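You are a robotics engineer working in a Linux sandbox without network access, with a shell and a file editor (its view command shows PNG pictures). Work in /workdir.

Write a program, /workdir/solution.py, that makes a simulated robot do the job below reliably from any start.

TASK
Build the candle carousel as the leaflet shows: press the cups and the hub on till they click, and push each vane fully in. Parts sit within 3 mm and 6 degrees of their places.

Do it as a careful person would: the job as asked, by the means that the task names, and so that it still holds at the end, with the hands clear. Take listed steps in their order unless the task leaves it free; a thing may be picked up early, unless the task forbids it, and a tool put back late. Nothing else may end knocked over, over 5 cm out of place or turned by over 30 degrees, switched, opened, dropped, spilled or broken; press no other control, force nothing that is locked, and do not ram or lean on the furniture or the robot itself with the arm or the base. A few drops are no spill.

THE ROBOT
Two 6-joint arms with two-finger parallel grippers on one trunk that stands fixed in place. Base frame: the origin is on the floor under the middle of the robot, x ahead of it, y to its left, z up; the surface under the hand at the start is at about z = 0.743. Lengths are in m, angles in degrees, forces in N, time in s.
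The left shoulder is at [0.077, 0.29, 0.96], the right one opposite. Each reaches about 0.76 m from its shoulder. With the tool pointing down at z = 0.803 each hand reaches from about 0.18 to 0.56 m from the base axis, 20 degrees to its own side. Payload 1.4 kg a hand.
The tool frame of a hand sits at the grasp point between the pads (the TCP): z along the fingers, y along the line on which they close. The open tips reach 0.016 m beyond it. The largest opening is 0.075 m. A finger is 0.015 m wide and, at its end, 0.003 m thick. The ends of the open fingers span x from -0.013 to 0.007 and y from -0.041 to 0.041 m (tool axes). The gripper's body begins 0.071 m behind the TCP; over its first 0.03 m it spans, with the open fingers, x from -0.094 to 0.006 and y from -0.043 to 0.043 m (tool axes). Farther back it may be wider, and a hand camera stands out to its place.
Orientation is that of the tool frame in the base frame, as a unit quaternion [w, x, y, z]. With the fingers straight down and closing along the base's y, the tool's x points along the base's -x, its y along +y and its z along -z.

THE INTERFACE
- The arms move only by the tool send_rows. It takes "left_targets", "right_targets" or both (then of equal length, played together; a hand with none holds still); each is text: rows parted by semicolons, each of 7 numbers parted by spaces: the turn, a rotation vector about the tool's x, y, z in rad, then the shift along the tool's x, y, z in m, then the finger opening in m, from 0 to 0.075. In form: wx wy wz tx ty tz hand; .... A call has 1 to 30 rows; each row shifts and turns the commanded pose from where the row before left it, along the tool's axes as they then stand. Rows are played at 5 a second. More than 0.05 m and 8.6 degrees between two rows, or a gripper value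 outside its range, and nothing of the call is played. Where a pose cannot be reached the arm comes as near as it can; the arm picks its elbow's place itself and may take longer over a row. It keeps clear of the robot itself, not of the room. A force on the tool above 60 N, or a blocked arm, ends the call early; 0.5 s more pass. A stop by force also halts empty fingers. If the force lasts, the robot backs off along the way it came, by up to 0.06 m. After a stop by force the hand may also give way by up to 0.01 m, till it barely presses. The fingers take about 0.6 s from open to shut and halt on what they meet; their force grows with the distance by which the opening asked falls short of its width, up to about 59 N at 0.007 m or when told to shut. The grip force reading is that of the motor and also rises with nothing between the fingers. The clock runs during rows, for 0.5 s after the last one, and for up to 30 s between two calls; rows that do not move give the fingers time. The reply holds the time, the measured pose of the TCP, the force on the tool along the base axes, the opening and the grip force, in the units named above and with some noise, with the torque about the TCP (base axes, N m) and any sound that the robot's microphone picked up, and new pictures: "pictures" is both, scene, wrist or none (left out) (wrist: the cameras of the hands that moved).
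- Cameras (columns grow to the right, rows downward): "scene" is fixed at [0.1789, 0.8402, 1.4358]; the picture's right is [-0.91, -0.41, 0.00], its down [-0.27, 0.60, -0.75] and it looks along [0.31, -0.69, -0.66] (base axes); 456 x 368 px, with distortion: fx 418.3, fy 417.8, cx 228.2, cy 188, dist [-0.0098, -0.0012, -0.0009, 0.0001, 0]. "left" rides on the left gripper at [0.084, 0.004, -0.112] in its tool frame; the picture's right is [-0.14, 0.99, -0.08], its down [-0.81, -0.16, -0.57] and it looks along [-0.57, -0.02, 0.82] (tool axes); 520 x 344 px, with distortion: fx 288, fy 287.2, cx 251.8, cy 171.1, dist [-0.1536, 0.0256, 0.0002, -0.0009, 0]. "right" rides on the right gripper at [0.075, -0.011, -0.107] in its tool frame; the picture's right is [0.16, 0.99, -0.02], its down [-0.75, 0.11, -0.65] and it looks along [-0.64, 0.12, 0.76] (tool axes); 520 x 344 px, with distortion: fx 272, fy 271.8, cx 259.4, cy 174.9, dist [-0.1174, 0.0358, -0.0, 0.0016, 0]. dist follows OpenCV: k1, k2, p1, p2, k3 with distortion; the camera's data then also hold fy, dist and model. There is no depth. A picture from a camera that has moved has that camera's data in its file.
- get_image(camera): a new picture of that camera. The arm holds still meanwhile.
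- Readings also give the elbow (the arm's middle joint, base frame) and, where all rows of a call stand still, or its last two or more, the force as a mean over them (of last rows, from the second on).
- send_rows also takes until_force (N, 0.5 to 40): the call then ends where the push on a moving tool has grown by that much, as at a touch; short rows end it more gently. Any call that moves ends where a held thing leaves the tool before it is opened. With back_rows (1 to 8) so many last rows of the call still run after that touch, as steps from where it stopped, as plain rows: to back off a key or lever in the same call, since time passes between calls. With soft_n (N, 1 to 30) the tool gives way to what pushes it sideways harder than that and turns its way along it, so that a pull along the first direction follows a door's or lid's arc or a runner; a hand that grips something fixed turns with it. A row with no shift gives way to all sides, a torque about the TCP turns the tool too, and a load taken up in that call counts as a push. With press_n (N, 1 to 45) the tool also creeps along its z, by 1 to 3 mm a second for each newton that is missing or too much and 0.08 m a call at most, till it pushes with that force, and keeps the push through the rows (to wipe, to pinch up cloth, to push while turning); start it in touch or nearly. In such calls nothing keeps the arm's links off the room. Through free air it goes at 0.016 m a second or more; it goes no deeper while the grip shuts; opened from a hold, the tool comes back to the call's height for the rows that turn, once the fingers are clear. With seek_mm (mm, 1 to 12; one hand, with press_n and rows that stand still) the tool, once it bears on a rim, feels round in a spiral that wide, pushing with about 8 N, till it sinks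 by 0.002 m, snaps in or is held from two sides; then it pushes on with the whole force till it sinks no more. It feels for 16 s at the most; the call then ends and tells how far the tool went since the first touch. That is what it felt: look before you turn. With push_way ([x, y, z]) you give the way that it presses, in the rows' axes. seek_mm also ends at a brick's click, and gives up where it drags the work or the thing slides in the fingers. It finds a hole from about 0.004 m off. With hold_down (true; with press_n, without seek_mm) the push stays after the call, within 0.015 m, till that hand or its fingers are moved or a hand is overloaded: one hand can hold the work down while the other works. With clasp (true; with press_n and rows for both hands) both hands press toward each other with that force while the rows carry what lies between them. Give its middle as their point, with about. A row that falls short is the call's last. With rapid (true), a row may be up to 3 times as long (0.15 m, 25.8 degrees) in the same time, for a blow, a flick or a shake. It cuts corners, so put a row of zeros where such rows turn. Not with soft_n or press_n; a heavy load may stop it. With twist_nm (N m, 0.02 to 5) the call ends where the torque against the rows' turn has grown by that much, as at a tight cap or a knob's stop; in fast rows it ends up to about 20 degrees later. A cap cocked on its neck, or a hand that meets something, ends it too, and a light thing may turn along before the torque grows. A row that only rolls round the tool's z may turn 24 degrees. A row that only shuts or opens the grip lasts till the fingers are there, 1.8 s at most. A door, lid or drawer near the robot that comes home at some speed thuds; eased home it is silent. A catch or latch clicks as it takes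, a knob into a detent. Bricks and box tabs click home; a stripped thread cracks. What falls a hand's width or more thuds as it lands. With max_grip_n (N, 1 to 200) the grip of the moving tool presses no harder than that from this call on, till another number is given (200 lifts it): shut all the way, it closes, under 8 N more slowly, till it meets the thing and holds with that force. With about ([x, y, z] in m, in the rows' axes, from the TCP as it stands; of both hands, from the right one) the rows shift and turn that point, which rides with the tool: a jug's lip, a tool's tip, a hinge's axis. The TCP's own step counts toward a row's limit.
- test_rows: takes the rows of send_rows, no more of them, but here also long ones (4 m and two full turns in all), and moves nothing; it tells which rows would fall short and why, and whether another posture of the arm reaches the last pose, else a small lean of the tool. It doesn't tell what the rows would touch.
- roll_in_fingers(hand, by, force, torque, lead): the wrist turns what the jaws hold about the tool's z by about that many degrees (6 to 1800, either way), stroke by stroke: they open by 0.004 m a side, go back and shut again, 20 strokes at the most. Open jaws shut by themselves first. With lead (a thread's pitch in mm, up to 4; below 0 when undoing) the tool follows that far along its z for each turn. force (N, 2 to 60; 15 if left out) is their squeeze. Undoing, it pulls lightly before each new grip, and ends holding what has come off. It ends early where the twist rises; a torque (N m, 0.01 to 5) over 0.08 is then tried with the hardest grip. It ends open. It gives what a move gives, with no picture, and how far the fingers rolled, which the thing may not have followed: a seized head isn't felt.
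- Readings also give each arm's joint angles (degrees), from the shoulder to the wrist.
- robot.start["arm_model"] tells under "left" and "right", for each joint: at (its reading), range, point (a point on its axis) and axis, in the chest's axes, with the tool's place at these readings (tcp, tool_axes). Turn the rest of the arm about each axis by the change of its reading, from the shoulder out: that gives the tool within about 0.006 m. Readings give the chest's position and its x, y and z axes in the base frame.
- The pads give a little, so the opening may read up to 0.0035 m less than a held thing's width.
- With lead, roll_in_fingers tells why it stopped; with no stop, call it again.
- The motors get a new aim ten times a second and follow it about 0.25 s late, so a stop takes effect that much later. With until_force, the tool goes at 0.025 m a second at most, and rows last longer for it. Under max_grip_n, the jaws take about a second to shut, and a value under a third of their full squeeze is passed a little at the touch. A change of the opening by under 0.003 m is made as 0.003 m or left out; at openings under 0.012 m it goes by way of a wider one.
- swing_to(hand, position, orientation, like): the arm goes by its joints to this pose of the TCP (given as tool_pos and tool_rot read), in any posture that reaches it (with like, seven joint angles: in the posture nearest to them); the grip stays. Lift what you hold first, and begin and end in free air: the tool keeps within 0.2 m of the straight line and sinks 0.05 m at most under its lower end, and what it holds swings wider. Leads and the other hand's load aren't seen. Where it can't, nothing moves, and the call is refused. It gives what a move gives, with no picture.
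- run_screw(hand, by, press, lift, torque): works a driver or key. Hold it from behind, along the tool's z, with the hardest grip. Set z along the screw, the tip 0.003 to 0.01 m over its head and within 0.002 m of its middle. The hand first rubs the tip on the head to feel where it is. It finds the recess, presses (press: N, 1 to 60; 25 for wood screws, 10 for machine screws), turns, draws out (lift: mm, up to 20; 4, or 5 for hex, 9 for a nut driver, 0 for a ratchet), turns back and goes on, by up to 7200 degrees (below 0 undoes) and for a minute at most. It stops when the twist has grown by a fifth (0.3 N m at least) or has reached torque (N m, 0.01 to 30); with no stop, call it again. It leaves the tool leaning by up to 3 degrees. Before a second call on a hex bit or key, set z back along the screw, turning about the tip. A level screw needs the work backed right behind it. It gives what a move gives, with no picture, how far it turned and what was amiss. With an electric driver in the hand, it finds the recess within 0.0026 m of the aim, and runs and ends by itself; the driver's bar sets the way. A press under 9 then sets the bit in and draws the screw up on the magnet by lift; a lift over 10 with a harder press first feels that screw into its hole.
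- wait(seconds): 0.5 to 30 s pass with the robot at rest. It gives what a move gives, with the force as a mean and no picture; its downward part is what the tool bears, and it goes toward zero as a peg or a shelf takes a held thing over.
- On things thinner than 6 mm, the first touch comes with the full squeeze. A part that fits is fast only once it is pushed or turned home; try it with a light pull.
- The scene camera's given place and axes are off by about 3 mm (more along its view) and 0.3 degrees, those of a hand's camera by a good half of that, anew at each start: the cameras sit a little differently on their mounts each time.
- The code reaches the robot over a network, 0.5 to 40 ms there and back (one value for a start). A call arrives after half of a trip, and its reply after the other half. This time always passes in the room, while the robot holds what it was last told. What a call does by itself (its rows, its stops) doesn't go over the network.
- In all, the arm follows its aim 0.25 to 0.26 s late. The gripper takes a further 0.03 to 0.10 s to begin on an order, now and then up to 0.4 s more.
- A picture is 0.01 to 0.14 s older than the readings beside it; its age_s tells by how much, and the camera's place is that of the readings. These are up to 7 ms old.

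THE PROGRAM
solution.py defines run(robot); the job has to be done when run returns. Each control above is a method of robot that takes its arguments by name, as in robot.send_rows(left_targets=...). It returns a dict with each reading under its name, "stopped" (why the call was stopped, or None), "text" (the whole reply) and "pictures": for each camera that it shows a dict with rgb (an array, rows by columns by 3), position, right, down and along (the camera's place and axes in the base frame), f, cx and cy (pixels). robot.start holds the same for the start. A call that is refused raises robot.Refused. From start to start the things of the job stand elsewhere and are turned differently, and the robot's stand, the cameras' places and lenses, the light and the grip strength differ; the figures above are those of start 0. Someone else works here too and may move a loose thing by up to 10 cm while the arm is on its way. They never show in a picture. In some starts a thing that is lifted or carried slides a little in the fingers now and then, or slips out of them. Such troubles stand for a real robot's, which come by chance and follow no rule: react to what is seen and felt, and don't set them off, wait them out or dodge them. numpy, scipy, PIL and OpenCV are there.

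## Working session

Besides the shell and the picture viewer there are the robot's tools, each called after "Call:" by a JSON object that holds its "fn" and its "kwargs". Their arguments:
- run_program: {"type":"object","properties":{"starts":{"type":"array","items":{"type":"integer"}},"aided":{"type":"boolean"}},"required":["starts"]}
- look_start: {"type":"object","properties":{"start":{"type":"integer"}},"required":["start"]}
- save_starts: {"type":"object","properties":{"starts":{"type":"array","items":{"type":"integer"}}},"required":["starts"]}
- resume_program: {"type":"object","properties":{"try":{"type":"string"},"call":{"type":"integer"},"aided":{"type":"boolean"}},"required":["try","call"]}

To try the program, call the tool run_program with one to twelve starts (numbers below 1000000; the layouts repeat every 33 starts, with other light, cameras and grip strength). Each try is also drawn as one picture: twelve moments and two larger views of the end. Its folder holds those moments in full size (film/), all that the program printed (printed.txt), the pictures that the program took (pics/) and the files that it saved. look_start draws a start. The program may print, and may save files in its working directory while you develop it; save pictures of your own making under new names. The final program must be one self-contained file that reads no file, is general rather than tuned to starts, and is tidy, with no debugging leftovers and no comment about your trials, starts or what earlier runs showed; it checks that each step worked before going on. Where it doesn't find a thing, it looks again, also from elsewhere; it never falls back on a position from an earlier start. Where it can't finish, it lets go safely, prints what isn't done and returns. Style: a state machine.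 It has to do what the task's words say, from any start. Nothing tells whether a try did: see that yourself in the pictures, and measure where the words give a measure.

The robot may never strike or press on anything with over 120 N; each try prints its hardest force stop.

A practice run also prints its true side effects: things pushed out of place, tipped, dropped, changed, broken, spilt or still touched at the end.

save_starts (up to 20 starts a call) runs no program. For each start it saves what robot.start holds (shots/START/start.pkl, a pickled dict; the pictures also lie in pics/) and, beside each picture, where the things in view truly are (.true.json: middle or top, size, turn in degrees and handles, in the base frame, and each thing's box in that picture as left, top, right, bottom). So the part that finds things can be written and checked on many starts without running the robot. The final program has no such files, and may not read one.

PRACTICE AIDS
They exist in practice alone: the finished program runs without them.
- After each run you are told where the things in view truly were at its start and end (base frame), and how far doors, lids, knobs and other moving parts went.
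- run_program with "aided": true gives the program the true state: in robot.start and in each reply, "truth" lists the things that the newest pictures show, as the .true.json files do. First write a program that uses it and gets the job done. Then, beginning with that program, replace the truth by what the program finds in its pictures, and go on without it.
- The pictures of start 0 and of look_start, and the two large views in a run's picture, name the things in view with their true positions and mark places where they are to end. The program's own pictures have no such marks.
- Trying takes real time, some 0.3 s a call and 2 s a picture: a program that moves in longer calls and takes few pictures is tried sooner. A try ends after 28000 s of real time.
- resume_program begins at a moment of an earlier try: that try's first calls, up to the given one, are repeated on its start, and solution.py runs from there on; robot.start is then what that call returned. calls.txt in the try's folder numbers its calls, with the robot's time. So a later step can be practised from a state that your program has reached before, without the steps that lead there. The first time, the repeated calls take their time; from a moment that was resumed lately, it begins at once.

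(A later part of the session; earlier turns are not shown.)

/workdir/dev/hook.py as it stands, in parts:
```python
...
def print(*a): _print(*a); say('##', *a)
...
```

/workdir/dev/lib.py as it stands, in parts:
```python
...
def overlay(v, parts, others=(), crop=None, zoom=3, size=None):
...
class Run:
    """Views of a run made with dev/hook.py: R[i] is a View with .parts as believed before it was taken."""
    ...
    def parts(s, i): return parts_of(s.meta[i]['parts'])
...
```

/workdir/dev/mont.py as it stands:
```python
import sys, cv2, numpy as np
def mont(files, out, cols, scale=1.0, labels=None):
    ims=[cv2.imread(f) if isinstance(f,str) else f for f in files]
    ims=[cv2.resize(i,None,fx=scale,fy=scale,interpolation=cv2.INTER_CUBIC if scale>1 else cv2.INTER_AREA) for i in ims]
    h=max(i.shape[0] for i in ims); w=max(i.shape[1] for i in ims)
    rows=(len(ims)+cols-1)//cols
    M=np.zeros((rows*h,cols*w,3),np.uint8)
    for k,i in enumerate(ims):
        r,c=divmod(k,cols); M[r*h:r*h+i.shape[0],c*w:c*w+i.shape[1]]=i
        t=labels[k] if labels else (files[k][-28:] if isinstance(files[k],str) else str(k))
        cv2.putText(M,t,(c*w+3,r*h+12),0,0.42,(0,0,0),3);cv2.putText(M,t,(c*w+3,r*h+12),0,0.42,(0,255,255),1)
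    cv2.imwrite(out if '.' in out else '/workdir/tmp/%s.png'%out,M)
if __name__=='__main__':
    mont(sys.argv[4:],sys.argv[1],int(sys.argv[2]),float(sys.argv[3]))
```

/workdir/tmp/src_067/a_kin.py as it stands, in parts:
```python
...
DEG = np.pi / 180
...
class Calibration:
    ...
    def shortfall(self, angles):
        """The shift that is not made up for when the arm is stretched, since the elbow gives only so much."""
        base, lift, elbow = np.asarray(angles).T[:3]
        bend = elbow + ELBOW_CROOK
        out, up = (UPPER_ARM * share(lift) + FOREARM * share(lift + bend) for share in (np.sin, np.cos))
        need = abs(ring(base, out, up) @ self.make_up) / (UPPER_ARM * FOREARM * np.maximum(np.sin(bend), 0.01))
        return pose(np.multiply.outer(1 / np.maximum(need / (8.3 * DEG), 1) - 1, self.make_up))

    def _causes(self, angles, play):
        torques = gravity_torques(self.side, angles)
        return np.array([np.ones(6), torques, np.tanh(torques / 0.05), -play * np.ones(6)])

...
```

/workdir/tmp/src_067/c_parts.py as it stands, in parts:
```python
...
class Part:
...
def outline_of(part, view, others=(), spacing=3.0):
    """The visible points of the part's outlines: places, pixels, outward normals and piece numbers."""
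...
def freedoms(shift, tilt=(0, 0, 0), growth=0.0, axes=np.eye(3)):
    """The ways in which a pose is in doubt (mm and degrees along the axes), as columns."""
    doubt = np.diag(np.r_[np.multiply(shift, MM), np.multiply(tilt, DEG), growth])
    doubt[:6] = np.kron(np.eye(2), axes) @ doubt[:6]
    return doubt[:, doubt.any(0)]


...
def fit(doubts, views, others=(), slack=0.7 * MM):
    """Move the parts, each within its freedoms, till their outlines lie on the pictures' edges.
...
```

```bash
cd /workdir; n=$(grep -n "insert t2119" runs/067_start143/dev.txt | cut -d: -f1); sed -n "$n,\$p" runs/067_start143/dev.txt | grep -v "fit measure" | cut -c1-260 | head -80; echo ======; grep -n "true vanes\|audit\|PRODS\|twirl" runs/067_start129/dev.txt | tail -52 | cut -c1-170
```

```text
  insert t2119 c1581 rel [23.4 -0.5  2.2] [ 0.8 -4.7 -4.5]
## The vane did not go home; trying again.
  back_out t2122 c1582 
      fit check_hold [361] vane 0.49 [ 6.3 -2.7 -3.3] [-2.2 -1.4 -3.6]
      fit check_hold [361] vane 0.51 [ 7.7 -2.1 -4.4] [-2.1 -1.6 -3.2]
      turn hub -0.2
      fit sight [361] hub 0.90 [-0.8 -1.1 -0. ] [ 0.   0.  -0.2]
  sight t2123 c1584 rel [45.8  4.3 -4.4] [ 3.1 -7.6 -6.5]
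    seen rel [ 30.5   4.  -12.2] [ 2.9 -3.4 -3.8]
   !! 2127.9 {'left hand out of reach, approached as far as the arm can': 'row 2 (row 2: joint 6 at its end (1 is at the shoulder); short by 0.008 m and 3.0 degrees)'}
## Setback in 'align': left hand out of reach, approached as far as the arm can
  recover t2129 c1592 
## The vane did not go home; trying again.
   !! 2131.9 {'left hand out of reach, approached as far as the arm can': 'row 10 (row 10: joint 6 at its end (1 is at the shoulder); short by 0.004 m and 1.0 degrees)'}
## Setback in 'back_out': left hand out of reach, approached as far as the arm can
  recover t2133 c1595 
## The vane did not go home; trying again.
  back_out t2135 c1596 
      fit check_hold [363] vane 0.69 [ 3.3  1.1 -1.8] [-0.1 -0.4  0.2]
      fit check_hold [363] vane 0.69 [ 4.1  1.8 -2.3] [-0.  -0.6  0.4]
  carry t2146 c1600 hold [-2.8  0.7 -2.8] [ 0.7 13.1 -2.3]
      fit check_hold [364] vane 0.43 [-0.4  1.3 -3.7] [1.7 2.9 1.3]
      fit check_hold [364] vane 0.44 [-1.7  1.8 -3.7] [1.9 3.6 1.2]
  set_down t2149 c1604 
  release t2154 c1607 
      fit confirm [365, 366] vane 0.90 [ 1.  -2.8 -1.2] [ 0.   0.  -1.5]
  review t2160 c1612 
choose t2160 c1612 JOB twirl right hub [416.5 -77.8 953.8] -> [416.5 -77.8 953.8] turn -30 pitch 37 cost 0.1
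      fit confirm [] hub 0.00 [0. 0. 0.] [-0. -0.  0.]
      fit confirm [367] hub 0.84 [ 1.9  0.1 -0.3] [-0.   0.   0.1]
      fit confirm [367, 368] hub 0.89 [ 0.1 -0.   0. ] [ 0. -0. -0.]
  approach t2176 c1622 miss [ 0.2 -0.2  0.1]
  twirl t2180 c1624 
  release t2184 c1627 
   scene
      true vanes t2184  -85:1.3 -24:1.6 35:8.1 95:1.9 156:0.7
      turn hub 0.4
  audit t2212 c1642 [ 2.8  2.1  2.3  2.4 10. ][-23.9 156.1  96.1 -83.9  36.1]
choose t2212 c1642 JOB carry left vane [401.2 132.9 744.5] -> [407.3 -85.5 966.6] pitch 0 cost -0.1
      fit confirm [373] vane 0.90 [-0.6  0.2 -0.4] [0.  0.  0.1]
      fit confirm [373, 374] vane 0.89 [-0.1  0.3 -0.6] [0.  0.  0.1]
      fit confirm [373, 374, 375] vane 0.88 [ 0.1  0.  -0.3] [ 0.  0. -0.]
  approach t2230 c1653 miss [ 0.2 -0.2 -0.9]
  grasp t2234 c1655 width 42.2 of 42.6
  lift t2237 c1657 
      fit check_hold [376] vane 0.37 [-2.1 -1.2 -4.2] [-0.3  6.5 -0.9]
      fit check_hold [376] vane 0.46 [ -2.6   3.8 -17. ] [ 6.2 12.2  1.8]
  carry t2243 c1660 hold [-0.3 -0.2 -8. ] [ 0.1 13.5 -1.8]
      fit check_hold [377, 378] vane 0.70 [0.4 2.2 1.9] [ 1.7 -2.   1.7]
      fit check_hold [377, 378] vane 0.70 [0.5 2.4 1.9] [ 1.7 -2.1  1.7]
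      turn hub -0.2
      fit sight [377, 378] hub 0.85 [-0.3 -0.3  0.3] [-0.  -0.   0.2]
  sight t2249 c1665 rel [48.4 -2.2  2.3] [-0.5  3.1 -0.1]
    seen rel [30.7 -0.2  0.9] [-0.7  0.4 -0.5]
    seen rel [26.  -0.4 -0.6] [-0.3  0.1  0.3]
    seen rel [25.1  0.5  0.6] [0.5 0.3 0.1]
  align t2259 c1683 rel [22.7 -0.3 -0.2] [ 0.1 -0.1 -0.1]
    seen rel [21.1 -0.7  0.2] [ 0.3 -1.6 -1.9]
    rub rel [21.1 -0.7  0.2] [ 0.3 -1.6 -1.9] rel [11.5 -1.6  1.6] [-0.1  1.5  0.3]
    seen rel [ 8.9  0.  -0.1] [ 0.1 -0.3 -0.9]
  insert t2270 c1694 rel [ 8.9  0.  -0.1] [ 0.1 -0.3 -0.9]
    seen rel [ 7.7 -0.1 -0.3] [ 0.1 -2.  -1.9]
    rub rel [ 7.7 -0.1 -0.3] [ 0.1 -2.  -1.9] rel [ 1.2 -0.8  0.6] [0.2 0.6 0.4]
    seen rel [ 2.6  0.2 -0.5] [0.1 0.1 0. ]
  slide_in t2280 c1705 rel [ 3.   0.6 -0.1] [ 0.2 -0.  -0. ]
  release t2284 c1708 
    seen rel [ 2.1  0.2 -1.5] [ 0.5 -0.2 -2.4]
## A vane is fitted.
  inspect t2286 c1712 
   scene
      true vanes t2286  -141:1.3 -81:1.1 -21:1.5 39:8.3 99:1.3 159:0.9
      turn hub -0.7
  audit t2316 c1727 [3.  2.5 2.5 2.7 2.7 9.3][ -20.3  159.7   99.7 -140.3  -80.3   39.7]
choose t2316 c1727 PRODS l100+r-80 l160+r-20 l40+r-140
  prod t2395 c1770 
   scene
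      true vanes t2395  -143:1.4 -83:0.9 -23:0.8 37:1.6 97:1.7 156:1.6
      turn hub -1.3
  audit t2421 c1785 [2.2 2.5 2.5 2.5 2.4 2.6][ -22.7  157.3   97.3 -142.7  -82.7   37.3]
      fit roll_call [409, 410, 411, 412] foot 0.73 [-0.3  0.3 -0.1] [0.  0.  0.1]
======
826:  audit t2208 c1637 [8.7 4.  8.7 3.5 4.5][   7.4 -112.6 -172.6  -52.6  127.4]
836:choose t2250 c1658 JOB twirl right hub [ 396.8 -141.5  955.1] -> [ 396.8 -141.5  955.1] turn 60 pitch 29 cost 0.0
841:  twirl t2269 c1669 
844:      true vanes t2274  -174:10.3 -114:8.5 -54:7.1 6:7.9 66:8.0
846:  audit t2302 c1687 [10.1  8.   9.5  8.6 11.1][  66.6  -53.4 -113.4    6.6 -173.4]
847:choose t2302 c1687 PRODS l7+r-173
850:      true vanes t2333  -176:2.1 -115:8.2 -56:6.9 5:1.7 64:8.7
852:  audit t2361 c1718 [9.8 8.7 9.6 5.9 3.3][  65.2  -54.8 -114.8    5.2 -174.8]
889:      true vanes t2432  -175:6.9 -115:8.2 -55:9.1 5:7.0 65:8.3 125:1.9
891:  audit t2460 c1805 [ 9.8 10.8  9.7 10.2  8.2  3. ][  66.2  -53.8 -113.8    6.2 -173.8  126.2]
892:choose t2460 c1805 PRODS l66+r-114 r-54 l6+r-174
895:      true vanes t2524  -177:1.8 -117:3.4 -57:2.0 3:1.7 63:3.2 123:4.2
897:  audit t2552 c1858 [5.  3.6 4.4 4.7 3.  5.1][  64.1  -55.9 -115.9    4.1 -175.9  124.1]
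898:choose t2552 c1858 PRODS l64+r-116 l124+r-56 l4+r-176
901:      true vanes t2624  -178:2.2 -119:2.4 -58:2.2 2:1.2 62:3.0 121:2.7
903:  audit t2652 c1916 [5.5 3.6 4.6 3.1 2.9 3.8][  62.2  -57.8 -117.8    2.2 -177.8  122.2]
904:choose t2652 c1916 PRODS l62+r-118 l122+r-58 l2+r-178
907:      true vanes t2724  -180:2.0 -120:3.7 -60:2.9 0:1.3 60:2.3 120:2.7
909:  audit t2754 c1974 [3.8 3.9 4.5 5.1 3.3 3.5][  61.1  -58.9 -118.9    1.1 -178.9  121.1]
910:choose t2754 c1974 PRODS l61+r-119 l121+r-59 l1+r-179
913:      true vanes t2827  -122:3.8 -61:2.8 -1:1.3 58:2.5 119:2.6 179:2.1
915:  audit t2857 c2034 [5.4 4.  4.7 4.4 3.2 4. ][  59.3  -60.7 -120.7   -0.7  179.3  119.3]
916:choose t2857 c2034 PRODS l59+r-121 l119+r-61 l-1+r179
919:      true vanes t2930  -122:4.0 -62:3.2 -2:1.7 58:3.4 118:2.6 178:1.7
921:  audit t2960 c2095 [5.2 4.  5.1 4.6 3.2 4.2][  58.2  -61.8 -121.8   -1.8  178.2  118.2]
922:choose t2960 c2095 PRODS l58+r-122 l118+r-62 l-2+r178
925:      true vanes t3033  -125:3.4 -64:3.0 -4:2.7 56:3.6 116:2.2 176:1.9
927:  audit t3060 c2155 [5.4 3.5 5.5 4.4 3.2 3.5][  56.3  -63.7 -123.7   -3.7  176.3  116.3]
928:choose t3060 c2155 PRODS l56+r-124 l116+r-64 l-4+r176
931:      true vanes t3130  -126:3.0 -65:2.2 -6:2.1 55:3.6 114:2.7 174:2.0
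933:  audit t3160 c2215 [5.  3.8 4.6 6.  3.5 4. ][  54.9  -65.1 -125.1   -5.1  174.9  114.9]
934:choose t3160 c2215 PRODS l55+r-125 l115+r-5 l175+r-65
937:      true vanes t3233  -128:2.0 -68:1.6 -8:2.7 52:3.7 112:3.1 172:1.9
939:  audit t3258 c2276 [5.2 3.1 4.3 4.4 3.1 4.3][  52.6  -67.4 -127.4   -7.4  172.6  112.6]
940:choose t3258 c2276 PRODS l53+r-127 l113+r-7 l173+r-67
943:      true vanes t3335  -129:2.5 -70:1.1 -9:2.5 50:2.8 111:2.2 170:1.8
945:  audit t3361 c2339 [7.2 2.6 4.8 3.6 2.6 3.4][  51.5  -68.5 -128.5   -8.5  171.5  111.5]
946:choose t3361 c2339 PRODS l51+r-129 l111+r-9 l171+r-69
949:      true vanes t3433  -130:3.5 -70:1.7 -10:4.0 49:3.7 110:2.8 169:2.7
951:  audit t3459 c2399 [6.3 3.2 5.6 4.3 3.1 4.1][  50.3  -69.7 -129.7   -9.7  170.3  110.3]
952:choose t3459 c2399 PRODS l50+r-130 l110+r-70 l170+r-10
955:      true vanes t3532  -133:3.5 -73:2.9 -12:2.3 47:3.4 107:2.8 167:1.3
957:  audit t3560 c2460 [4.6 3.8 4.9 3.6 2.7 3.7][  48.1  -71.9 -131.9  -11.9  168.1  108.1]
958:choose t3560 c2460 PRODS l108+r-72 l48+r-132 l168+r-12
961:      true vanes t3637  -135:3.0 -75:2.1 -15:1.5 45:1.6 105:3.2 165:2.6
963:  audit t3665 c2523 [3.9 3.8 4.4 3.  2.9 4.9][  45.7  -74.3 -134.3  -14.3  165.7  105.7]
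964:choose t3665 c2523 PRODS l46+r-134 l106+r-14 l166+r-74
967:      true vanes t3738  -137:2.8 -77:1.6 -17:2.5 43:2.5 103:2.4 163:1.7
969:  audit t3764 c2582 [6.5 2.9 4.3 4.6 2.7 3.7][  43.8  -76.2 -136.2  -16.2  163.8  103.8]
970:choose t3764 c2582 PRODS l104+r-76 l44+r-136 l164+r-16
973:      true vanes t3839  -138:2.2 -79:3.1 -19:2.2 41:2.0 102:3.0 161:1.3
975:  audit t3868 c2645 [5.7 4.1 3.7 2.9 2.5 4.3][  41.9  -78.1 -138.1  -18.1  161.9  101.9]
```

```bash
cd /workdir; n=$(grep -n "## Setback" runs/067_start130/dev.txt | head -1 | cut -d: -f1); grep -n "## Setback" runs/067_start130/dev.txt; grep -n "JOB\|## \|approach\|grasp\|search\|review" runs/067_start130/dev.txt | awk -F: '$1>560' | cut -c1-170 | head -90
```

```text
34:## Setback in 'review': a foot is not where it was
669:## Setback in 'grasp': the fingers closed to 0 mm, which does not suit the vane
679:## Setback in 'approach': a vane is not where it was
689:## Setback in 'approach': a vane is not where it was
699:## Setback in 'approach': a vane is not where it was
711:## Setback in 'grasp': the fingers closed to 0 mm, which does not suit the vane
580:## The vane did not go home; trying again.
601:## A vane is fitted.
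607:choose t1406 c1108 JOB carry left vane [464.1 287.8 758.9] -> [432.7 -75.4 961. ] pitch 8 cost -0.5
611:  approach t1428 c1122 miss [-0.  -0.1  0.7]
612:  grasp t1431 c1124 width 40.3 of 41.2
643:## A vane is fitted.
649:choose t1514 c1204 JOB twirl right hub [445.3 -66.5 947.2] -> [445.3 -66.5 947.2] turn 75 pitch 29 cost 0.0
653:  approach t1527 c1214 miss [-0.6  0.3 -0.1]
660:choose t1566 c1234 JOB carry left vane [584.3 280.7 759.2] -> [430.6 -64.7 960.7] pitch 8 cost 0.8
668:  approach t1591 c1250 miss [-0.3 -0.8 -1. ]
669:## Setback in 'grasp': the fingers closed to 0 mm, which does not suit the vane
671:  search t1637 c1276 parts 20
672:choose t1637 c1276 JOB carry left vane [582.9 279.5 758.8] -> [430.6 -64.7 960.7] pitch 8 cost 0.9
679:## Setback in 'approach': a vane is not where it was
681:  search t1694 c1305 parts 20
682:choose t1694 c1305 JOB carry left vane [582.8 279.1 758.8] -> [430.6 -64.7 960.7] pitch 8 cost 0.9
689:## Setback in 'approach': a vane is not where it was
691:  search t1749 c1335 parts 20
692:choose t1749 c1335 JOB carry left vane [583.5 279.  758.5] -> [430.6 -64.7 960.7] pitch 8 cost 1.3
699:## Setback in 'approach': a vane is not where it was
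701:  search t1804 c1364 parts 20
702:choose t1804 c1364 JOB carry left vane [582.9 279.  759.3] -> [430.6 -64.7 960.7] pitch 8 cost 0.9
710:  approach t1824 c1378 miss [0.5 0.7 0.1]
711:## Setback in 'grasp': the fingers closed to 0 mm, which does not suit the vane
713:  search t1870 c1404 parts 20
714:choose t1870 c1404 JOB carry left vane [582.1 279.  759.5] -> [430.6 -64.7 960.7] pitch 0 cost 0.5
722:  approach t1888 c1415 miss [-0.1 -0.2  0.1]
723:  grasp t1892 c1417 width 40.3 of 41.2
749:## A vane is fitted.
755:choose t1963 c1480 JOB twirl right hub [445.6 -66.4 947.1] -> [445.6 -66.4 947.1] turn 15 pitch 29 cost 0.0
759:  approach t1974 c1488 miss [-0.1 -0.5 -0.8]
766:choose t2012 c1508 JOB carry left vane [531.7 416.4 758.8] -> [436.4 -54.5 960.5] pitch 24 cost -0.4
770:  approach t2030 c1520 miss [-0.2  0.6  0.5]
771:  grasp t2034 c1522 width 40.9 of 41.2
795:## A vane is fitted.
801:choose t2100 c1579 JOB twirl right hub [445.3 -66.1 947.3] -> [445.3 -66.1 947.3] turn 75 pitch 37 cost 0.1
805:  approach t2113 c1586 miss [ 0.2 -0.6 -0.3]
812:choose t2151 c1606 JOB carry left vane [471.4 419.9 758.8] -> [434.  -57.5 960.3] pitch 16 cost -0.6
816:  approach t2170 c1617 miss [-0.5 -0.2 -0.5]
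817:  grasp t2174 c1619 width 40.9 of 41.2
841:## A vane is fitted.
847:choose t2238 c1677 JOB rake left vane [592.1 413.  758.6] -> [502.6 420.2 758.6] pitch 20 cost 0.3
851:  approach t2263 c1690 miss [0.5 0.8 0.6]
855:  review t2278 c1697 
856:choose t2278 c1697 JOB twirl right hub [445.7 -66.4 947.1] -> [445.7 -66.4 947.1] turn 60 pitch 29 cost 0.0
860:  approach t2292 c1705 miss [ 0.4 -0.1  0.3]
867:choose t2330 c1725 JOB carry left vane [505.3 418.5 757.2] -> [434.3 -56.8 960. ] pitch 16 cost 0.0
871:  approach t2350 c1737 miss [-0.1 -0.1  0.2]
872:  grasp t2354 c1739 width 40.9 of 41.2
899:## A vane is fitted.
922:## The carousel is built.
```

```bash
cd /workdir; sed -n 660,724p runs/067_start130/dev.txt | cut -c1-170; sed -n 22,40p runs/067_start130/dev.txt | cut -c1-170
```

```text
choose t1566 c1234 JOB carry left vane [584.3 280.7 759.2] -> [430.6 -64.7 960.7] pitch 8 cost 0.8
      fit confirm [281] vane 0.93 [-1.1  0.4  0.6] [0.  0.  0.1]
      fit likeness [282] vane 0.04 [0.2 0.3 0. ] [-0.  -0.   0.1]
      fit likeness [282] vane 0.32 [-2.7  1.8  1.7] [0.2 0.  1.4]
      fit likeness [282] vane 0.06 [-0.4  0.2 -0.3] [-0.2  0.2  0.1]
      fit confirm [281, 282] vane 0.49 [-1.9  1.3  1. ] [0.  0.  0.6]
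      fit likeness [282] vane 0.33 [-1.2  0.9  1.9] [ 0.4 -0.   0.6]
      fit confirm [281, 282, 283] vane 0.38 [-0.8  0.6  3.3] [0.  0.  0.5]
  approach t1591 c1250 miss [-0.3 -0.8 -1. ]
## Setback in 'grasp': the fingers closed to 0 mm, which does not suit the vane
  recover t1598 c1255 
  search t1637 c1276 parts 20
choose t1637 c1276 JOB carry left vane [582.9 279.5 758.8] -> [430.6 -64.7 960.7] pitch 8 cost 0.9
      fit confirm [290] vane 0.82 [2.3 1.2 0.6] [ 0.   0.  -0.2]
      fit likeness [291] vane 0.06 [ 0.1 -0.5 -0.4] [ 0.2 -0.1  0.1]
      fit likeness [291] vane 0.05 [-0.  -0.1  0.1] [ 0.1 -0.1 -0.5]
      fit likeness [291] vane 0.23 [-0.2  2.   1.1] [-0.1 -0.4  2.5]
      fit confirm [290, 291] vane 0.40 [-0.4  0.6  0.7] [0.  0.  0.1]
      fit likeness [291] vane 0.25 [ 0.1  2.2 -0.2] [-1.1 -0.3  2.1]
## Setback in 'approach': a vane is not where it was
  recover t1654 c1284 
  search t1694 c1305 parts 20
choose t1694 c1305 JOB carry left vane [582.8 279.1 758.8] -> [430.6 -64.7 960.7] pitch 8 cost 0.9
      fit confirm [298] vane 0.89 [0.5 2.  0.7] [ 0.   0.  -0.1]
      fit likeness [299] vane 0.06 [-0.3 -0.3  0. ] [ 0.   0.  -0.2]
      fit likeness [299] vane 0.10 [-0.3 -0.1 -0.3] [-0.   0.1 -0. ]
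      fit likeness [299] vane 0.31 [-1.8  1.5  2.1] [ 0.6 -0.   0.3]
      fit confirm [298, 299] vane 0.52 [-1.6  1.2  1.4] [0.  0.  0.3]
      fit likeness [299] vane 0.33 [-1.   0.7  2.3] [ 1.1 -0.2  0.3]
## Setback in 'approach': a vane is not where it was
  recover t1710 c1314 
  search t1749 c1335 parts 20
choose t1749 c1335 JOB carry left vane [583.5 279.  758.5] -> [430.6 -64.7 960.7] pitch 8 cost 1.3
      fit confirm [306] vane 0.90 [-0.2  1.8  1.2] [ 0.  0. -0.]
      fit likeness [307] vane 0.03 [ 0.2  0.2 -0. ] [-0.1 -0.   0.1]
      fit likeness [307] vane 0.09 [-0.2  0.  -0.1] [-0.   0.  -0.1]
      fit likeness [307] vane 0.27 [-2.8  1.4  2.6] [ 1.3 -0.1  1.3]
      fit confirm [306, 307] vane 0.48 [-2.   1.   0.8] [0.  0.  0.7]
      fit likeness [307] vane 0.31 [-1.4  1.9  1.1] [-0.3  0.   1.1]
## Setback in 'approach': a vane is not where it was
  recover t1765 c1343 
  search t1804 c1364 parts 20
choose t1804 c1364 JOB carry left vane [582.9 279.  759.3] -> [430.6 -64.7 960.7] pitch 8 cost 0.9
      fit confirm [314] vane 0.92 [0.3 1.5 0.8] [0.  0.  0.1]
      fit likeness [315] vane 0.06 [-0.4 -0.5  0.1] [ 0.1  0.1 -0.2]
      fit likeness [315] vane 0.08 [-0.6  0.4 -0.1] [-0.3  0.  -0. ]
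      fit likeness [315] vane 0.33 [-2.5  1.7  1.9] [0.2 0.2 0.9]
      fit confirm [314, 315] vane 0.52 [-1.7  1.3  1.2] [0.  0.  0.4]
      fit likeness [315] vane 0.33 [-1.2  0.8  2.1] [0.5 0.1 0.6]
      fit confirm [314, 315, 316] vane 0.41 [-0.5  0.6  1.6] [0.  0.  0.5]
  approach t1824 c1378 miss [0.5 0.7 0.1]
## Setback in 'grasp': the fingers closed to 0 mm, which does not suit the vane
  recover t1831 c1383 
  search t1870 c1404 parts 20
choose t1870 c1404 JOB carry left vane [582.1 279.  759.5] -> [430.6 -64.7 960.7] pitch 0 cost 0.5
      fit confirm [323] vane 0.88 [1.2 2.1 0.4] [ 0.   0.  -0.1]
      fit likeness [324] vane 0.13 [-0.6  0.5  0.8] [-0.6  0.5 -0.6]
      fit likeness [324] vane 0.21 [-0.6 -0.2 -0.1] [-0.  -0.2  0.4]
      fit likeness [324] vane 0.35 [-3.6  0.4  2.8] [ 1.1 -0.5  1.2]
      fit confirm [323, 324] vane 0.52 [-2.6  0.4  0.8] [0.  0.  0.4]
      fit likeness [324] vane 0.35 [-2.1  0.1  1.8] [ 0.7 -0.6  1. ]
      fit confirm [323, 324, 325] vane 0.64 [-0.1  5.   3.8] [0.  0.  1.3]
  approach t1888 c1415 miss [-0.1 -0.2  0.1]
  grasp t1892 c1417 width 40.3 of 41.2
  lift t1895 c1419 
choose t152 c117 JOB slide left foot [462.5  17.9 744.3] -> [450.  -70.  744.3] turn 44 pitch 29 cost 0.0
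      fit confirm [35] foot 0.79 [ 0.9  1.7 -0.7] [ 0.   0.  -0.3]
      fit confirm [35, 36] foot 0.81 [ 0.7 -0.2 -0.4] [0.  0.  0.2]
      fit confirm [35, 36, 37] foot 0.82 [ 0.1 -0.2 -0.4] [ 0.  0. -0.]
  approach t171 c129 miss [-0.8  0.1  0.2]
  grasp t173 c130 width 5.3 of 5.1
  slide t188 c142 
  release t192 c145 
      fit likeness [39] foot 0.04 [ 0.2 -0.3  0.3] [ 0.7  2.  -0. ]
      turn foot 1.0
      fit confirm [38, 39] foot 0.38 [-1.2  0.5 -1.3] [ 0.   0.  -0.9]
      fit likeness [39] foot 0.04 [-1.   0.4  0.2] [-0.4  0.8  0. ]
## Setback in 'review': a foot is not where it was
  recover t203 c153 
      fit likeness [40] foot 0.01 [-0.1  0.5 -0.1] [0.4 0.3 0. ]
      fit likeness [41] foot 0.04 [ 0.8  0.4 -0. ] [ 0.1 -0.2  0. ]
      fit likeness [42] foot 0.04 [1.4 0.8 0.4] [ 0.5  0.  -0. ]
      fit find_standing [42, 41, 40] foot 0.51 [0.8 1.3 0.5] [0. 0. 0.]
      fit find_standing [42, 41, 40] foot 0.80 [0.1 0.  0. ] [ 0.   0.  -0.7]
```

```bash
cd /workdir/dev; cat > _t.py <<'E'
from lib import *
R = Run('067_start130')
ids = [281, 282, 283, 284, 324, 325]
mont([overlay(R[i], R.parts(i), zoom=2) for i in ids], 'a', 3, 0.6, ['%d' % i for i in ids])
for i in ids: print(i, R[i].angles / DEG, R[i].play)
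print(R.cals['left'].values / DEG)
E
python _t.py; cat ../src/a_kin.py | sed -n 85,240p
```

```text
281 [-12.44  41.91 -19.74  43.9    2.05   1.14] [-1.    1.   -1.    0.26  0.82 -0.37]
282 [ -2.97  69.88 -58.09  74.86  -6.56 -87.39] [ 1.    1.   -1.    1.   -1.   -0.27]
283 [ -3.97  68.37 -48.97  67.31  -6.5  -88.31] [-0.84 -1.    0.77 -0.61 -0.56 -0.84]
284 [ -9.52  46.09 -36.08  66.54   1.76   1.44] [-1.   -1.    0.77 -0.69  1.    1.  ]
324 [ -6.17  69.82 -59.69  76.44   1.53 -88.82] [ 0.78  1.   -1.    1.   -1.   -1.  ]
325 [ -7.25  66.55 -47.66  67.62   1.49 -89.09] [-0.75  0.91 -1.    1.   -1.   -0.76]
[[ 0.36 -0.19  0.18  3.07 -1.56 -2.35]
 [ 0.    0.06  0.03  0.21  0.07  0.4 ]
 [ 0.   -0.   -0.    0.26  0.13  0.04]
 [ 0.13  0.03  0.02  0.01  0.    0.07]
 [ 0.11 -0.04 -0.14 -0.04 -0.54  0.12]
 [ 0.13  0.08 -0.13  0.07  0.04 -0.09]]


def hand_pose(place, yaw, pitch, roll=0.0):
    """The tool at place, its fingers swung by pitch from straight down toward the heading yaw."""
    return pose(place) @ turn(EZ, yaw) @ turn(EY, np.pi - pitch) @ turn(EZ, roll)


# ---------------------------------------------------------------------------
# Kinematics. Both arms are alike; a posture is six angles, counted from the
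# one with the upper arm upright and all the rest pointing ahead.
# ---------------------------------------------------------------------------

SIDES = {"left": 1.0, "right": -1.0}
JOINT_AXES = (2, 1, 1, 1, 2, 0)
LINKS = np.array([(0.02, 0, 0), (0, 0, 0.264), (0.245, 0, 0.06), (0.074, 0, 0), (0.0353, 0, 0), (0.131, 0, -0.044)])
UPPER_ARM, FOREARM, ELBOW_CROOK = length(LINKS[1]), length(LINKS[2]), np.arctan2(LINKS[2, 0], LINKS[2, 2])
JOINT_LOW = np.array([-100, -60, -88, -88, -88, -118]) * DEG
JOINT_HIGH = np.array([100, 118, 80, 88, 88, 118]) * DEG
FLANGE = turn(EY, np.pi / 2)
LINK_MASSES = (0.0, 1.47, 0.98, 0.47, 0.4, 0.7)
MASS_CENTRES = np.array([(0, 0, 0), (0, 0, 0.132), (0.122, 0, 0.03), (0.052, 0, 0.05), (0.035, 0, 0), (0.04, 0, -0.004)])


def shoulder(side):
    return np.array([0.06, 0.3 * SIDES[side], 0.96])


def link_frames(side, angles):
    """The frames of the six links and of the tool, for one posture or a stack of them."""
    angles = np.asarray(angles, float)
    frames = np.zeros(angles.shape[:-1] + (7, 4, 4))
    T, offset = np.eye(4), shoulder(side)
    for j, axis in enumerate(JOINT_AXES):
        u, v = (axis + 1) % 3, (axis + 2) % 3
        step = np.zeros(angles.shape[:-1] + (4, 4))
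        step[..., axis, axis] = step[..., 3, 3] = 1
        step[..., u, u] = step[..., v, v] = np.cos(angles[..., j])
        step[..., v, u] = np.sin(angles[..., j])
        step[..., u, v] = -step[..., v, u]
        step[..., :3, 3] = offset
        T = frames[..., j, :, :] = T @ step
        offset = LINKS[j]
    frames[..., 6, :, :] = T @ pose(offset) @ FLANGE
    return frames


def tool_at(side, angles):
    return link_frames(side, angles)[..., 6, :, :]


def joint_axes(frames):
    return np.einsum("...jab,jb->...ja", frames[..., :6, :3, :3], np.eye(3)[list(JOINT_AXES)])


def joint_margin(angles):
    return np.minimum(angles - JOINT_LOW, JOINT_HIGH - angles).min(-1)


def posture_for(side, T):
    """The posture that puts the tool at T, and how far (an angle) it is from the arm's limits."""
    x, y, z = (T[..., :3, :] @ (-0.044, 0, -0.1663, 1) - shoulder(side)).T
    base = np.arctan2(y, x)
    M = (turn(EZ, -base) @ T @ FLANGE.T).T
    slope = np.arctan2(-M[0, 2], M[0, 0])
    out = np.hypot(x, y) - LINKS[0, 0] - LINKS[3, 0] * np.cos(slope)
    up = z + LINKS[3, 0] * np.sin(slope)
    span = np.hypot(out, up)
    bend = np.arccos(np.clip((span ** 2 - UPPER_ARM ** 2 - FOREARM ** 2) / (2 * UPPER_ARM * FOREARM), -1, 1))
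    lift = np.arctan2(out, up) - np.arctan2(FOREARM * np.sin(bend), UPPER_ARM + FOREARM * np.cos(bend))
    elbow = bend - ELBOW_CROOK
    angles = np.array([base, lift, elbow, slope - lift - elbow,
                       np.arcsin(np.clip(M[0, 1], -1, 1)), np.arctan2(-M[2, 1], M[1, 1])]).T
    return angles, np.minimum(joint_margin(angles), (UPPER_ARM + FOREARM - span - 2 * MM) * 0.5 * DEG / MM)


def gravity_torques(side, angles):
    frames = link_frames(side, angles)
    centres = np.einsum("jab,jb->ja", frames[:6, :3, :3], MASS_CENTRES) + frames[:6, :3, 3]
    levers = centres[None] - frames[:6, None, :3, 3]
    moments = np.einsum("jk,jka->ja", np.triu(np.tile(LINK_MASSES, (6, 1))), levers)
    return (np.cross(moments, -9.81 * EZ) * joint_axes(frames)).sum(1)


class Calibration:
    """How an arm's true pose differs from the one that its motors tell.

    The rows of values: joint offsets; sag for each N m of gravity; play that gravity takes up; play
    that the last motion takes up; shift and tilt of the arm's base; shift and tilt of its camera.
    """

    UNITS = np.array([[DEG] * 6] * 4 + [[MM] * 3 + [DEG] * 3] * 2)
    USUAL = UNITS * [(0, 0.45, 0.25, 0, 0, 0), (0, 0.035, 0.05, 0.3, 0.4, 0.4), (0, 0, 0, 0.25, 0.09, 0.05),
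                     (0.125, 0.02, 0.01, 0.01, 0.035, 0.025), (1.3, 0, -3.1, 0, -1.1, 0), (0, 0, 0, 0, 0, 0)]
    SPREAD = UNITS * [(0.4, 0.6, 0.7, 4, 3, 4), (0.001, 0.02, 0.025, 0.1, 0.2, 0.1), (0.001, 0.001, 0.001, 0.1, 0.06, 0.08),
                      (0.04, 0.02, 0.015, 0.02, 0.025, 0.025), (1.5, 1.5, 2, 0.12, 0.25, 0.35), (2, 2, 2, 0.2, 0.2, 0.2)]
    HOME = np.array([0, 3, 14, 73, 0, 0]) * DEG

    def __init__(self, side):
        self.side = side
        self.adopt(self.USUAL)

    def adopt(self, values):
        """The readings are about right with the arm at home: the joints make up for what their offsets do there."""
        self.values = values
        drift = tool_at(self.side, [self.HOME, self.HOME + values[0]])[:, :3, 3]
        centre, self.make_up = shoulder(self.side), drift[0] - drift[1] + 4.7 * MM * EX
        self.base = pose(centre + drift[0] - drift[1] + values[4, :3], values[4, 3:]) @ pose(-centre)

    def shortfall(self, angles):
        """The shift that is not made up for when the arm is stretched, since the elbow gives only so much."""
        base, lift, elbow = np.asarray(angles).T[:3]
        bend = elbow + ELBOW_CROOK
        out, up = (UPPER_ARM * share(lift) + FOREARM * share(lift + bend) for share in (np.sin, np.cos))
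        need = abs(ring(base, out, up) @ self.make_up) / (UPPER_ARM * FOREARM * np.maximum(np.sin(bend), 0.01))
        return pose(np.multiply.outer(1 / np.maximum(need / (8.3 * DEG), 1) - 1, self.make_up))

    def _causes(self, angles, play):
        torques = gravity_torques(self.side, angles)
        return np.array([np.ones(6), torques, np.tanh(torques / 0.05), -play * np.ones(6)])

    def correction(self, angles, play):
        """The motion that takes the hand from where it is read to where it truly is."""
        bent = angles + (self._causes(angles, play) * self.values[:4]).sum(0)
        read, true = tool_at(self.side, [angles, bent])
        return self.shortfall(bent) @ self.base @ true @ inverse(read)

    def mount(self):
        return pose(self.values[5, :3], self.values[5, 3:])

    def posture(self, T):
        """The true posture for a true pose of the tool, and how far it is from the arm's limits."""
        true, margin = posture_for(self.side, inverse(self.base) @ T)
        for _ in range(3):
            true, margin = posture_for(self.side, inverse(self.shortfall(true) @ self.base) @ T)
        return true, np.minimum(margin, joint_margin(true - self.values[0]))

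    def frames(self, postures):
        return (self.shortfall(postures) @ self.base)[..., None, :, :] @ link_frames(self.side, postures)

    def motor_angles(self, posture, play):
        return posture - (self._causes(posture - self.values[0], play) * self.values[:4]).sum(0)

    def camera_jacobian(self, angles, play, camera):
        """The camera's shift and turn (6 rows) for a change of each of the values (36 columns)."""
        def twists(posture, point):
            frames = link_frames(self.side, posture + self.values[0])
            axes = joint_axes(frames)
            point = frames[6, :3, 3] if point is None else point
            return np.r_[np.cross(axes, point - frames[:6, :3, 3]).T, axes.T]

        joints = twists(angles, carry(inverse(self.base), camera[:3, 3]))
        blocks = [joints * cause for cause in self._causes(angles, play)]
        blocks[0][:3] -= twists(self.HOME, None)[:3]
        base = np.eye(6)
        base[:3, 3:] = np.cross(np.eye(3), camera[:3, 3] - shoulder(self.side)).T
        return np.hstack(blocks + [base, np.kron(np.eye(2), camera[:3, :3])])
```

View /workdir/tmp/a.png

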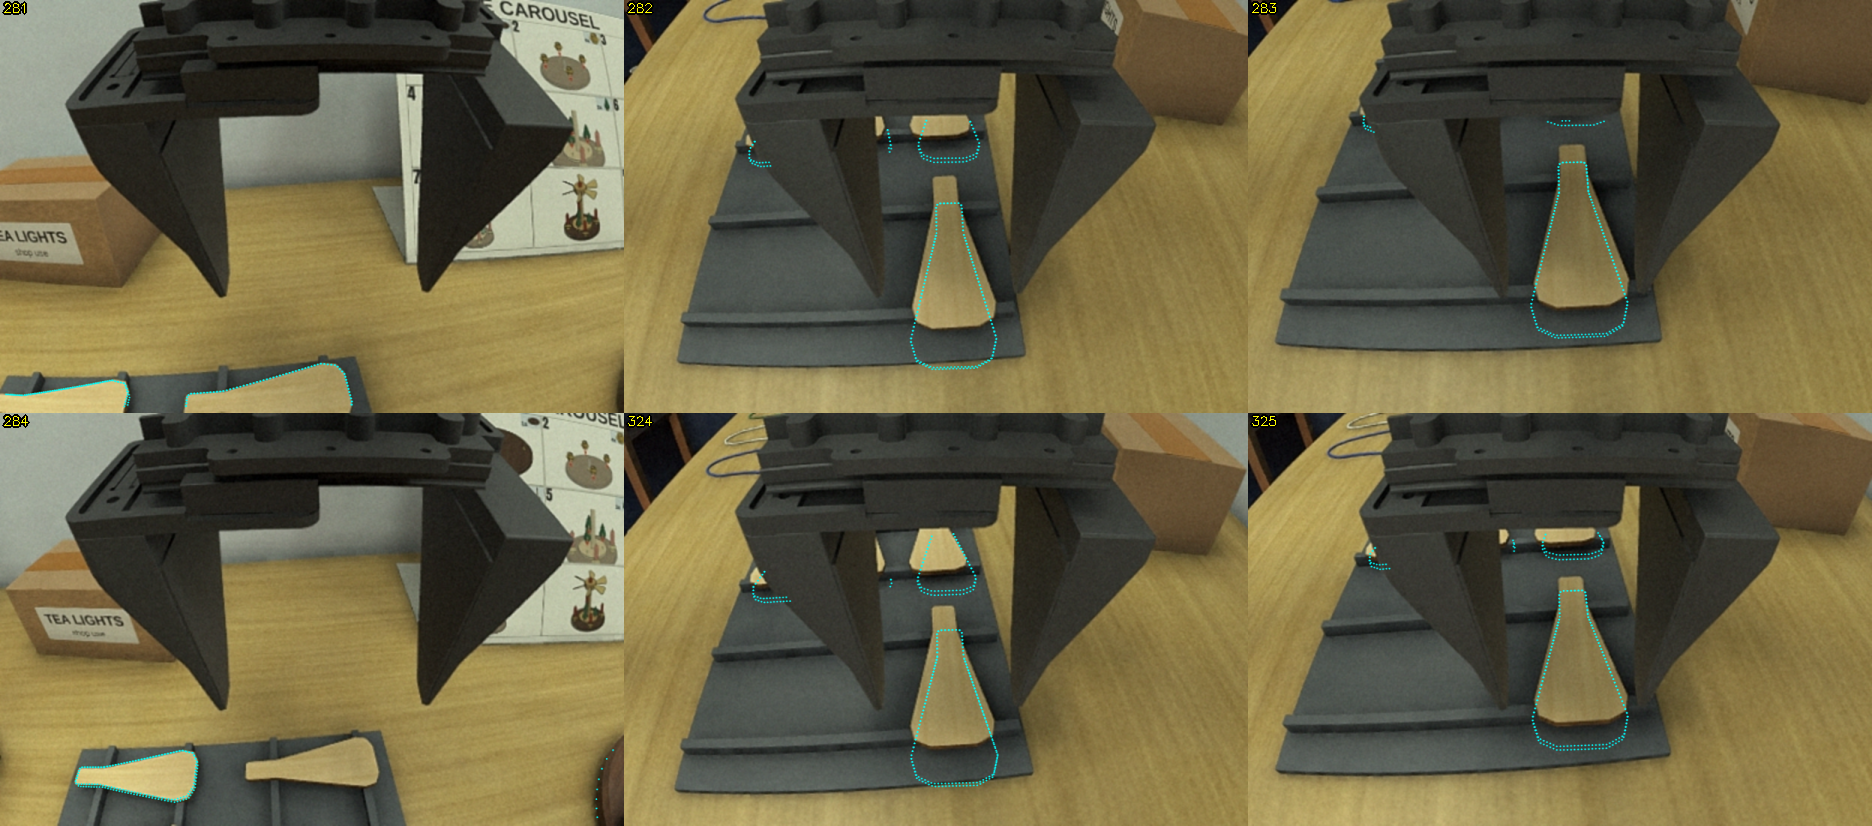

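```bash
cd /workdir/dev; cat pnp.py; echo; cat ce4.py; ls
```

```text
from lib import *
from scipy.optimize import least_squares
# pnp.py RUN i j k: pose error of these views against the marks of the tour
def errors(R, ids, extra=()):
    base=list(range(28))+list(extra); V=[R[i] for i in base+ids]; owner,mark,flat,weight=feature_tracks(V); n=len(base)
    cams=np.array([v.camera for v in V])[owner]; rays=unit(np.einsum('nij,nj->ni',cams[:,:3,:3],flat)); A=np.eye(3)*1.000001-rays[:,:,None]*rays[:,None]; M={}
    for m in np.unique(mark):
        k=(mark==m)&(owner<n)
        if k.sum()>=2:
            X=np.linalg.solve(A[k].sum(0),(A[k]@cams[k,:3,3:]).sum(0))[:,0]; d=X-cams[k,:3,3]
            if length(unit(d)-rays[k]).max()<0.006 and np.linalg.eigvalsh(A[k].sum(0))[0]>0.01: M[m]=X
    for j,i in enumerate(ids):
        k=(owner==n+j)&np.isin(mark,list(M)); v=V[n+j]
        if k.sum()<6: yield i,v,None,k.sum(),0; continue
        X=np.array([M[m] for m in mark[k]]); c=v.tool[:3,3]
        def res(x):
            L=carry(inverse(pose(c+x[:3]*MM,x[3:]*DEG)@pose(-c)@v.camera),X); return np.r_[((L[:,:2]/L[:,2:]-flat[k,:2])*280).ravel(),x*0.01]
        x=np.zeros(6)
        for s in (10,3,1): r=least_squares(res,x,loss='cauchy',f_scale=s); x=r.x
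        yield i,v,x,k.sum(),np.median(abs(r.fun))
if __name__=='__main__':
    R=Run(sys.argv[1])
    for i,v,x,n,e in errors(R,[int(a) for a in sys.argv[2:]]): print(i,v.side[0],(v.angles/DEG).round(0),'model',((v.tool-v.read_tool)[:3,3]*1000).round(1),'err',x if x is None else x.round(1),n,'%.1f'%e)

from lib import *
def true_parts(R,i):
    T=R.meta[i]['truth']; T=T.get('things') if isinstance(T,dict) else T; out=[]; v=R.meta[i]
    for p in R.parts(max(i,28)):
        if p.kind in('vane','hub') or p.fallen or (p.place[2]>R.S['table']+0.005 and not p.seat): continue
        c=[np.array(t['centre'][:2])-p.place[:2] for t in T if p.kind in t['name'] and not (p.kind=='candle' and 'cup' in t['name'])]; c=[x for x in c if length(x)<0.015]
        if c: out.append(Part(p.kind,nudged(p.pose,[*min(c,key=length),0]),p.scale))
    return out
def cam_err(v,P,others,d):
    D=np.c_[0.4*d,np.diag([2,2,1.5])*MM]; w=copy.copy(v); tot=np.zeros(3)
    for reach,DD in ((30,D),(6,np.eye(3)*1.0*MM)):
        rates,prof=[],[]
        for p in P:
            pts,px,nr,nu=outline_of(p,w,others)
            if len(px)<5: continue
            rates.append(-((w.project(pts[:,None]+np.eye(3)*1e-5)-px[:,None])*nr[:,None]).sum(2)/1e-5); prof.append(edge_profiles(p,w,px,nr,nu,reach))
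        if not rates: return None
        rates,prof=np.concatenate(rates),np.concatenate(prof); x=DD@best_shift(prof,rates@DD,np.ones(len(rates)),reach); tot+=x; w.camera=nudged(w.camera,x)
    k=np.clip(np.round(2*(rates@x+reach)).astype(int),1,prof.shape[1]-2); hit=np.max([prof[np.arange(len(k)),k+j] for j in(-1,0,1)],0)>0.4
    cov=np.linalg.inv(rates[hit].T@rates[hit]/4+np.eye(3)/0.02**2)
    return tot,hit.mean(),np.sqrt(unit(d)@cov@unit(d))
if __name__=='__main__':
  for run in sys.argv[1:]:
    R=Run(run); out=[]
    for side in SIDES:
        c=R.cals[side]; drift=tool_at(side,[c.HOME,c.HOME+c.values[0]])[:,:3,3]; d=drift[0]-drift[1]; seen=[]
        if length(d)<9*MM: continue
        for i,m in enumerate(R.meta):
            if m['side']!=side or not m.get('truth') or any(abs(m['angles']-a).max()<(3 if a[2]<-15*DEG else 10)*DEG for a in seen): continue
            P=true_parts(R,i); r=cam_err(R[i],P,P,d); R.cache.clear(); seen.append(m['angles'])
            if r: out.append(dict(run=run,side=side,i=i,d=d,values=c.values,angles=m['angles'],play=m['play'],e=r[0],score=r[1],sd=r[2]))
    pickle.dump(out,open(f'/workdir/tmp/cf_{run}.pkl','wb')); print(run,len(out),flush=True)
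_a.py
_e.py
_q.py
_t.py
ag.py
arm0.py
au.py
ba0.py
ba1.py
base.py
c1.py
c2.py
c3.py
c4.py
cal_save.py
calu.py
cd.py
ce.py
ce2.py
ce3.py
ce4.py
cf.py
cp.py
cr.py
ct.py
d1.py
d2.py
d3.py
design.py
drops.py
ds.py
e1.py
e10.py
e11.py
e12.py
e13.py
e14.py
e15.py
e16.py
e17.py
e18.py
e19.py
e2.py
e3.py
e4.py
e5.py
e6.py
e7.py
e8.py
e9.py
ed.py
ff.py
fg.py
fh.py
fh2.py
hook.py
hs.py
k1.py
k2.py
kin0.py
lay.py
lib.py
m1.py
m2.py
m3.py
m4.py
m5.py
m6.py
m7.py
m8.py
mf.py
mont.py
mr.py
mv.py
n1.py
p1.py
p2.py
p3.py
p4.py
pc.py
pf.py
pj.py
pk.py
pl.py
pnp.py
pp.py
pv.py
pv2.py
q.py
q2.py
r1.py
r2.py
r3.py
reach.py
rk.py
shape.py
show.py
sr.py
sv.py
t1.py
t2.py
t3.py
t4.py
t9.py
tf.py
tq.py
tt.py
tv.py
tv2.py
tw.py
v1.py
ve.py
vv.py
vw.py
x.py
x1.py
x10.py
x12.py
x2.py
x3.py
x4.py
x5.py
x6.py
x7.py
x8.py
x9.py
x9a.py
xlib.py
zc.py
zc2.py
zoom.py
zv.py
```

```bash
cd /workdir/dev; cat > _t.py <<'E'
from lib import *
R = Run('067_start130'); c = R.cals['left']; print('make_up', c.make_up * 1000)
P0 = [p for p in R.parts(281) if p.kind == 'vane' and not p.seat]
for i in [281, 282, 283, 291, 299, 315, 316, 324, 325]:
    v = R[i]; out = []
    for p in P0:
        if len(outline_of(p, v)[0]) < 60: continue
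        t = Part('vane', p.pose, p.scale)
        s = [fit({t: freedoms((d, d, d / 2), (0, 0, 1))}, [v], slack=1e-5)[0] for d in (10, 3)][-1]; out.append((round(s, 2), (p.place - t.place) * 1000))
    bent = v.angles + (c._causes(v.angles, v.play) * c.values[:4]).sum(0)
    print(i, (v.angles / DEG).round(0), 'shortfall', c.shortfall(bent)[:3, 3] * 1000, 'corr', (v.tool - v.read_tool)[:3, 3] * 1000, 'camera err', *out)
E
python _t.py; cat cf.py | head -60
```

```text
make_up [18.25  4.9  -2.88]
281 [-12.  42. -20.  44.   2.   1.] shortfall [ 0.  0. -0.] corr [-0.63  6.43 -9.31] camera err (np.float64(0.93), array([ 1.17, -0.33, -0.81])) (np.float64(0.91), array([-2.19, -0.97,  3.09]))
282 [ -3.  70. -58.  75.  -7. -87.] shortfall [-11.85  -3.18   1.87] corr [-9.36  0.82 -3.36] camera err (np.float64(0.79), array([  2.3 , -19.99,   0.  ])) (np.float64(0.64), array([  7.07, -16.73,  -5.2 ]))
283 [ -4.  68. -49.  67.  -7. -88.] shortfall [-8.89 -2.39  1.41] corr [-6.26  3.92 -4.13] camera err (np.float64(0.76), array([  2.2 , -14.67,   0.19]))
291 [ -3.  72. -62.  76.  -7. -87.] shortfall [-13.23  -3.55   2.09] corr [-10.73   0.56  -3.56] camera err (np.float64(0.78), array([  2.08, -24.29,   0.05])) (np.float64(0.65), array([  7.37, -19.73,  -6.6 ]))
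299 [ -3.  68. -56.  73.  -7. -87.] shortfall [-11.04  -2.96   1.75] corr [-8.61  1.12 -3.58] camera err (np.float64(0.8), array([  2.32, -19.18,   0.22])) (np.float64(0.67), array([  6.56, -17.41,  -3.49]))
315 [ -3.  69. -56.  74.  -7. -87.] shortfall [-11.22  -3.01   1.77] corr [-8.76  0.99 -3.59] camera err (np.float64(0.8), array([  2.41, -19.4 ,   0.32])) (np.float64(0.64), array([  7.02, -17.06,  -4.05]))
316 [ -4.  68. -48.  67.  -7. -88.] shortfall [-8.52 -2.29  1.35] corr [-5.86  4.17 -4.08] camera err (np.float64(0.77), array([  2.2 , -13.69,   0.42]))
324 [ -6.  70. -60.  76.   2. -89.] shortfall [-12.25  -3.29   1.94] corr [-10.34   1.37  -3.92] camera err (np.float64(0.79), array([  2.97, -19.48,  -1.3 ])) (np.float64(0.8), array([  7.48, -20.11,  -2.38]))
325 [ -7.  67. -48.  68.   1. -89.] shortfall [-8.16 -2.19  1.29] corr [-6.09  4.44 -4.53] camera err (np.float64(0.81), array([  3.23, -12.93,  -0.02]))
from lib import *
import re
kind=sys.argv[1]
for run in sys.argv[2:]:
    R=Run(run); n=0
    for l in open(R.dir+'/dev.txt'):
        m=re.search(r'fit confirm \[(\d+), (\d+), (\d+)\] '+kind,l)
        if not m or n>2: continue
        n+=1; ids=[int(x) for x in m.groups()]; V=[R[i] for i in ids]; out=[]
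        for z,g in ((1.5,0),(1.5,0.02),(0.7,0.03)):
            P=R.parts(ids[0]); p=min((p for p in P if p.kind==kind),key=lambda p:length(p.middle()-V[-1].tool[:3,3])); p0=p.place; s0=p.scale
            for k,d in ((1,4),(2,3),(3,2)):
                p.scale=s0; s=fit({p:freedoms((d,d,z),(0,0,0.7*d*(kind in('vane','hub'))),growth=g)},V[:k],[q for q in P if q is not p])[0]
            out.append('%s %.3f %.2f'%(((p.place-p0)*1000).round(1),p.scale/s0,s))
        print(run[-3:],ids[0],*out,sep=' | ')
```

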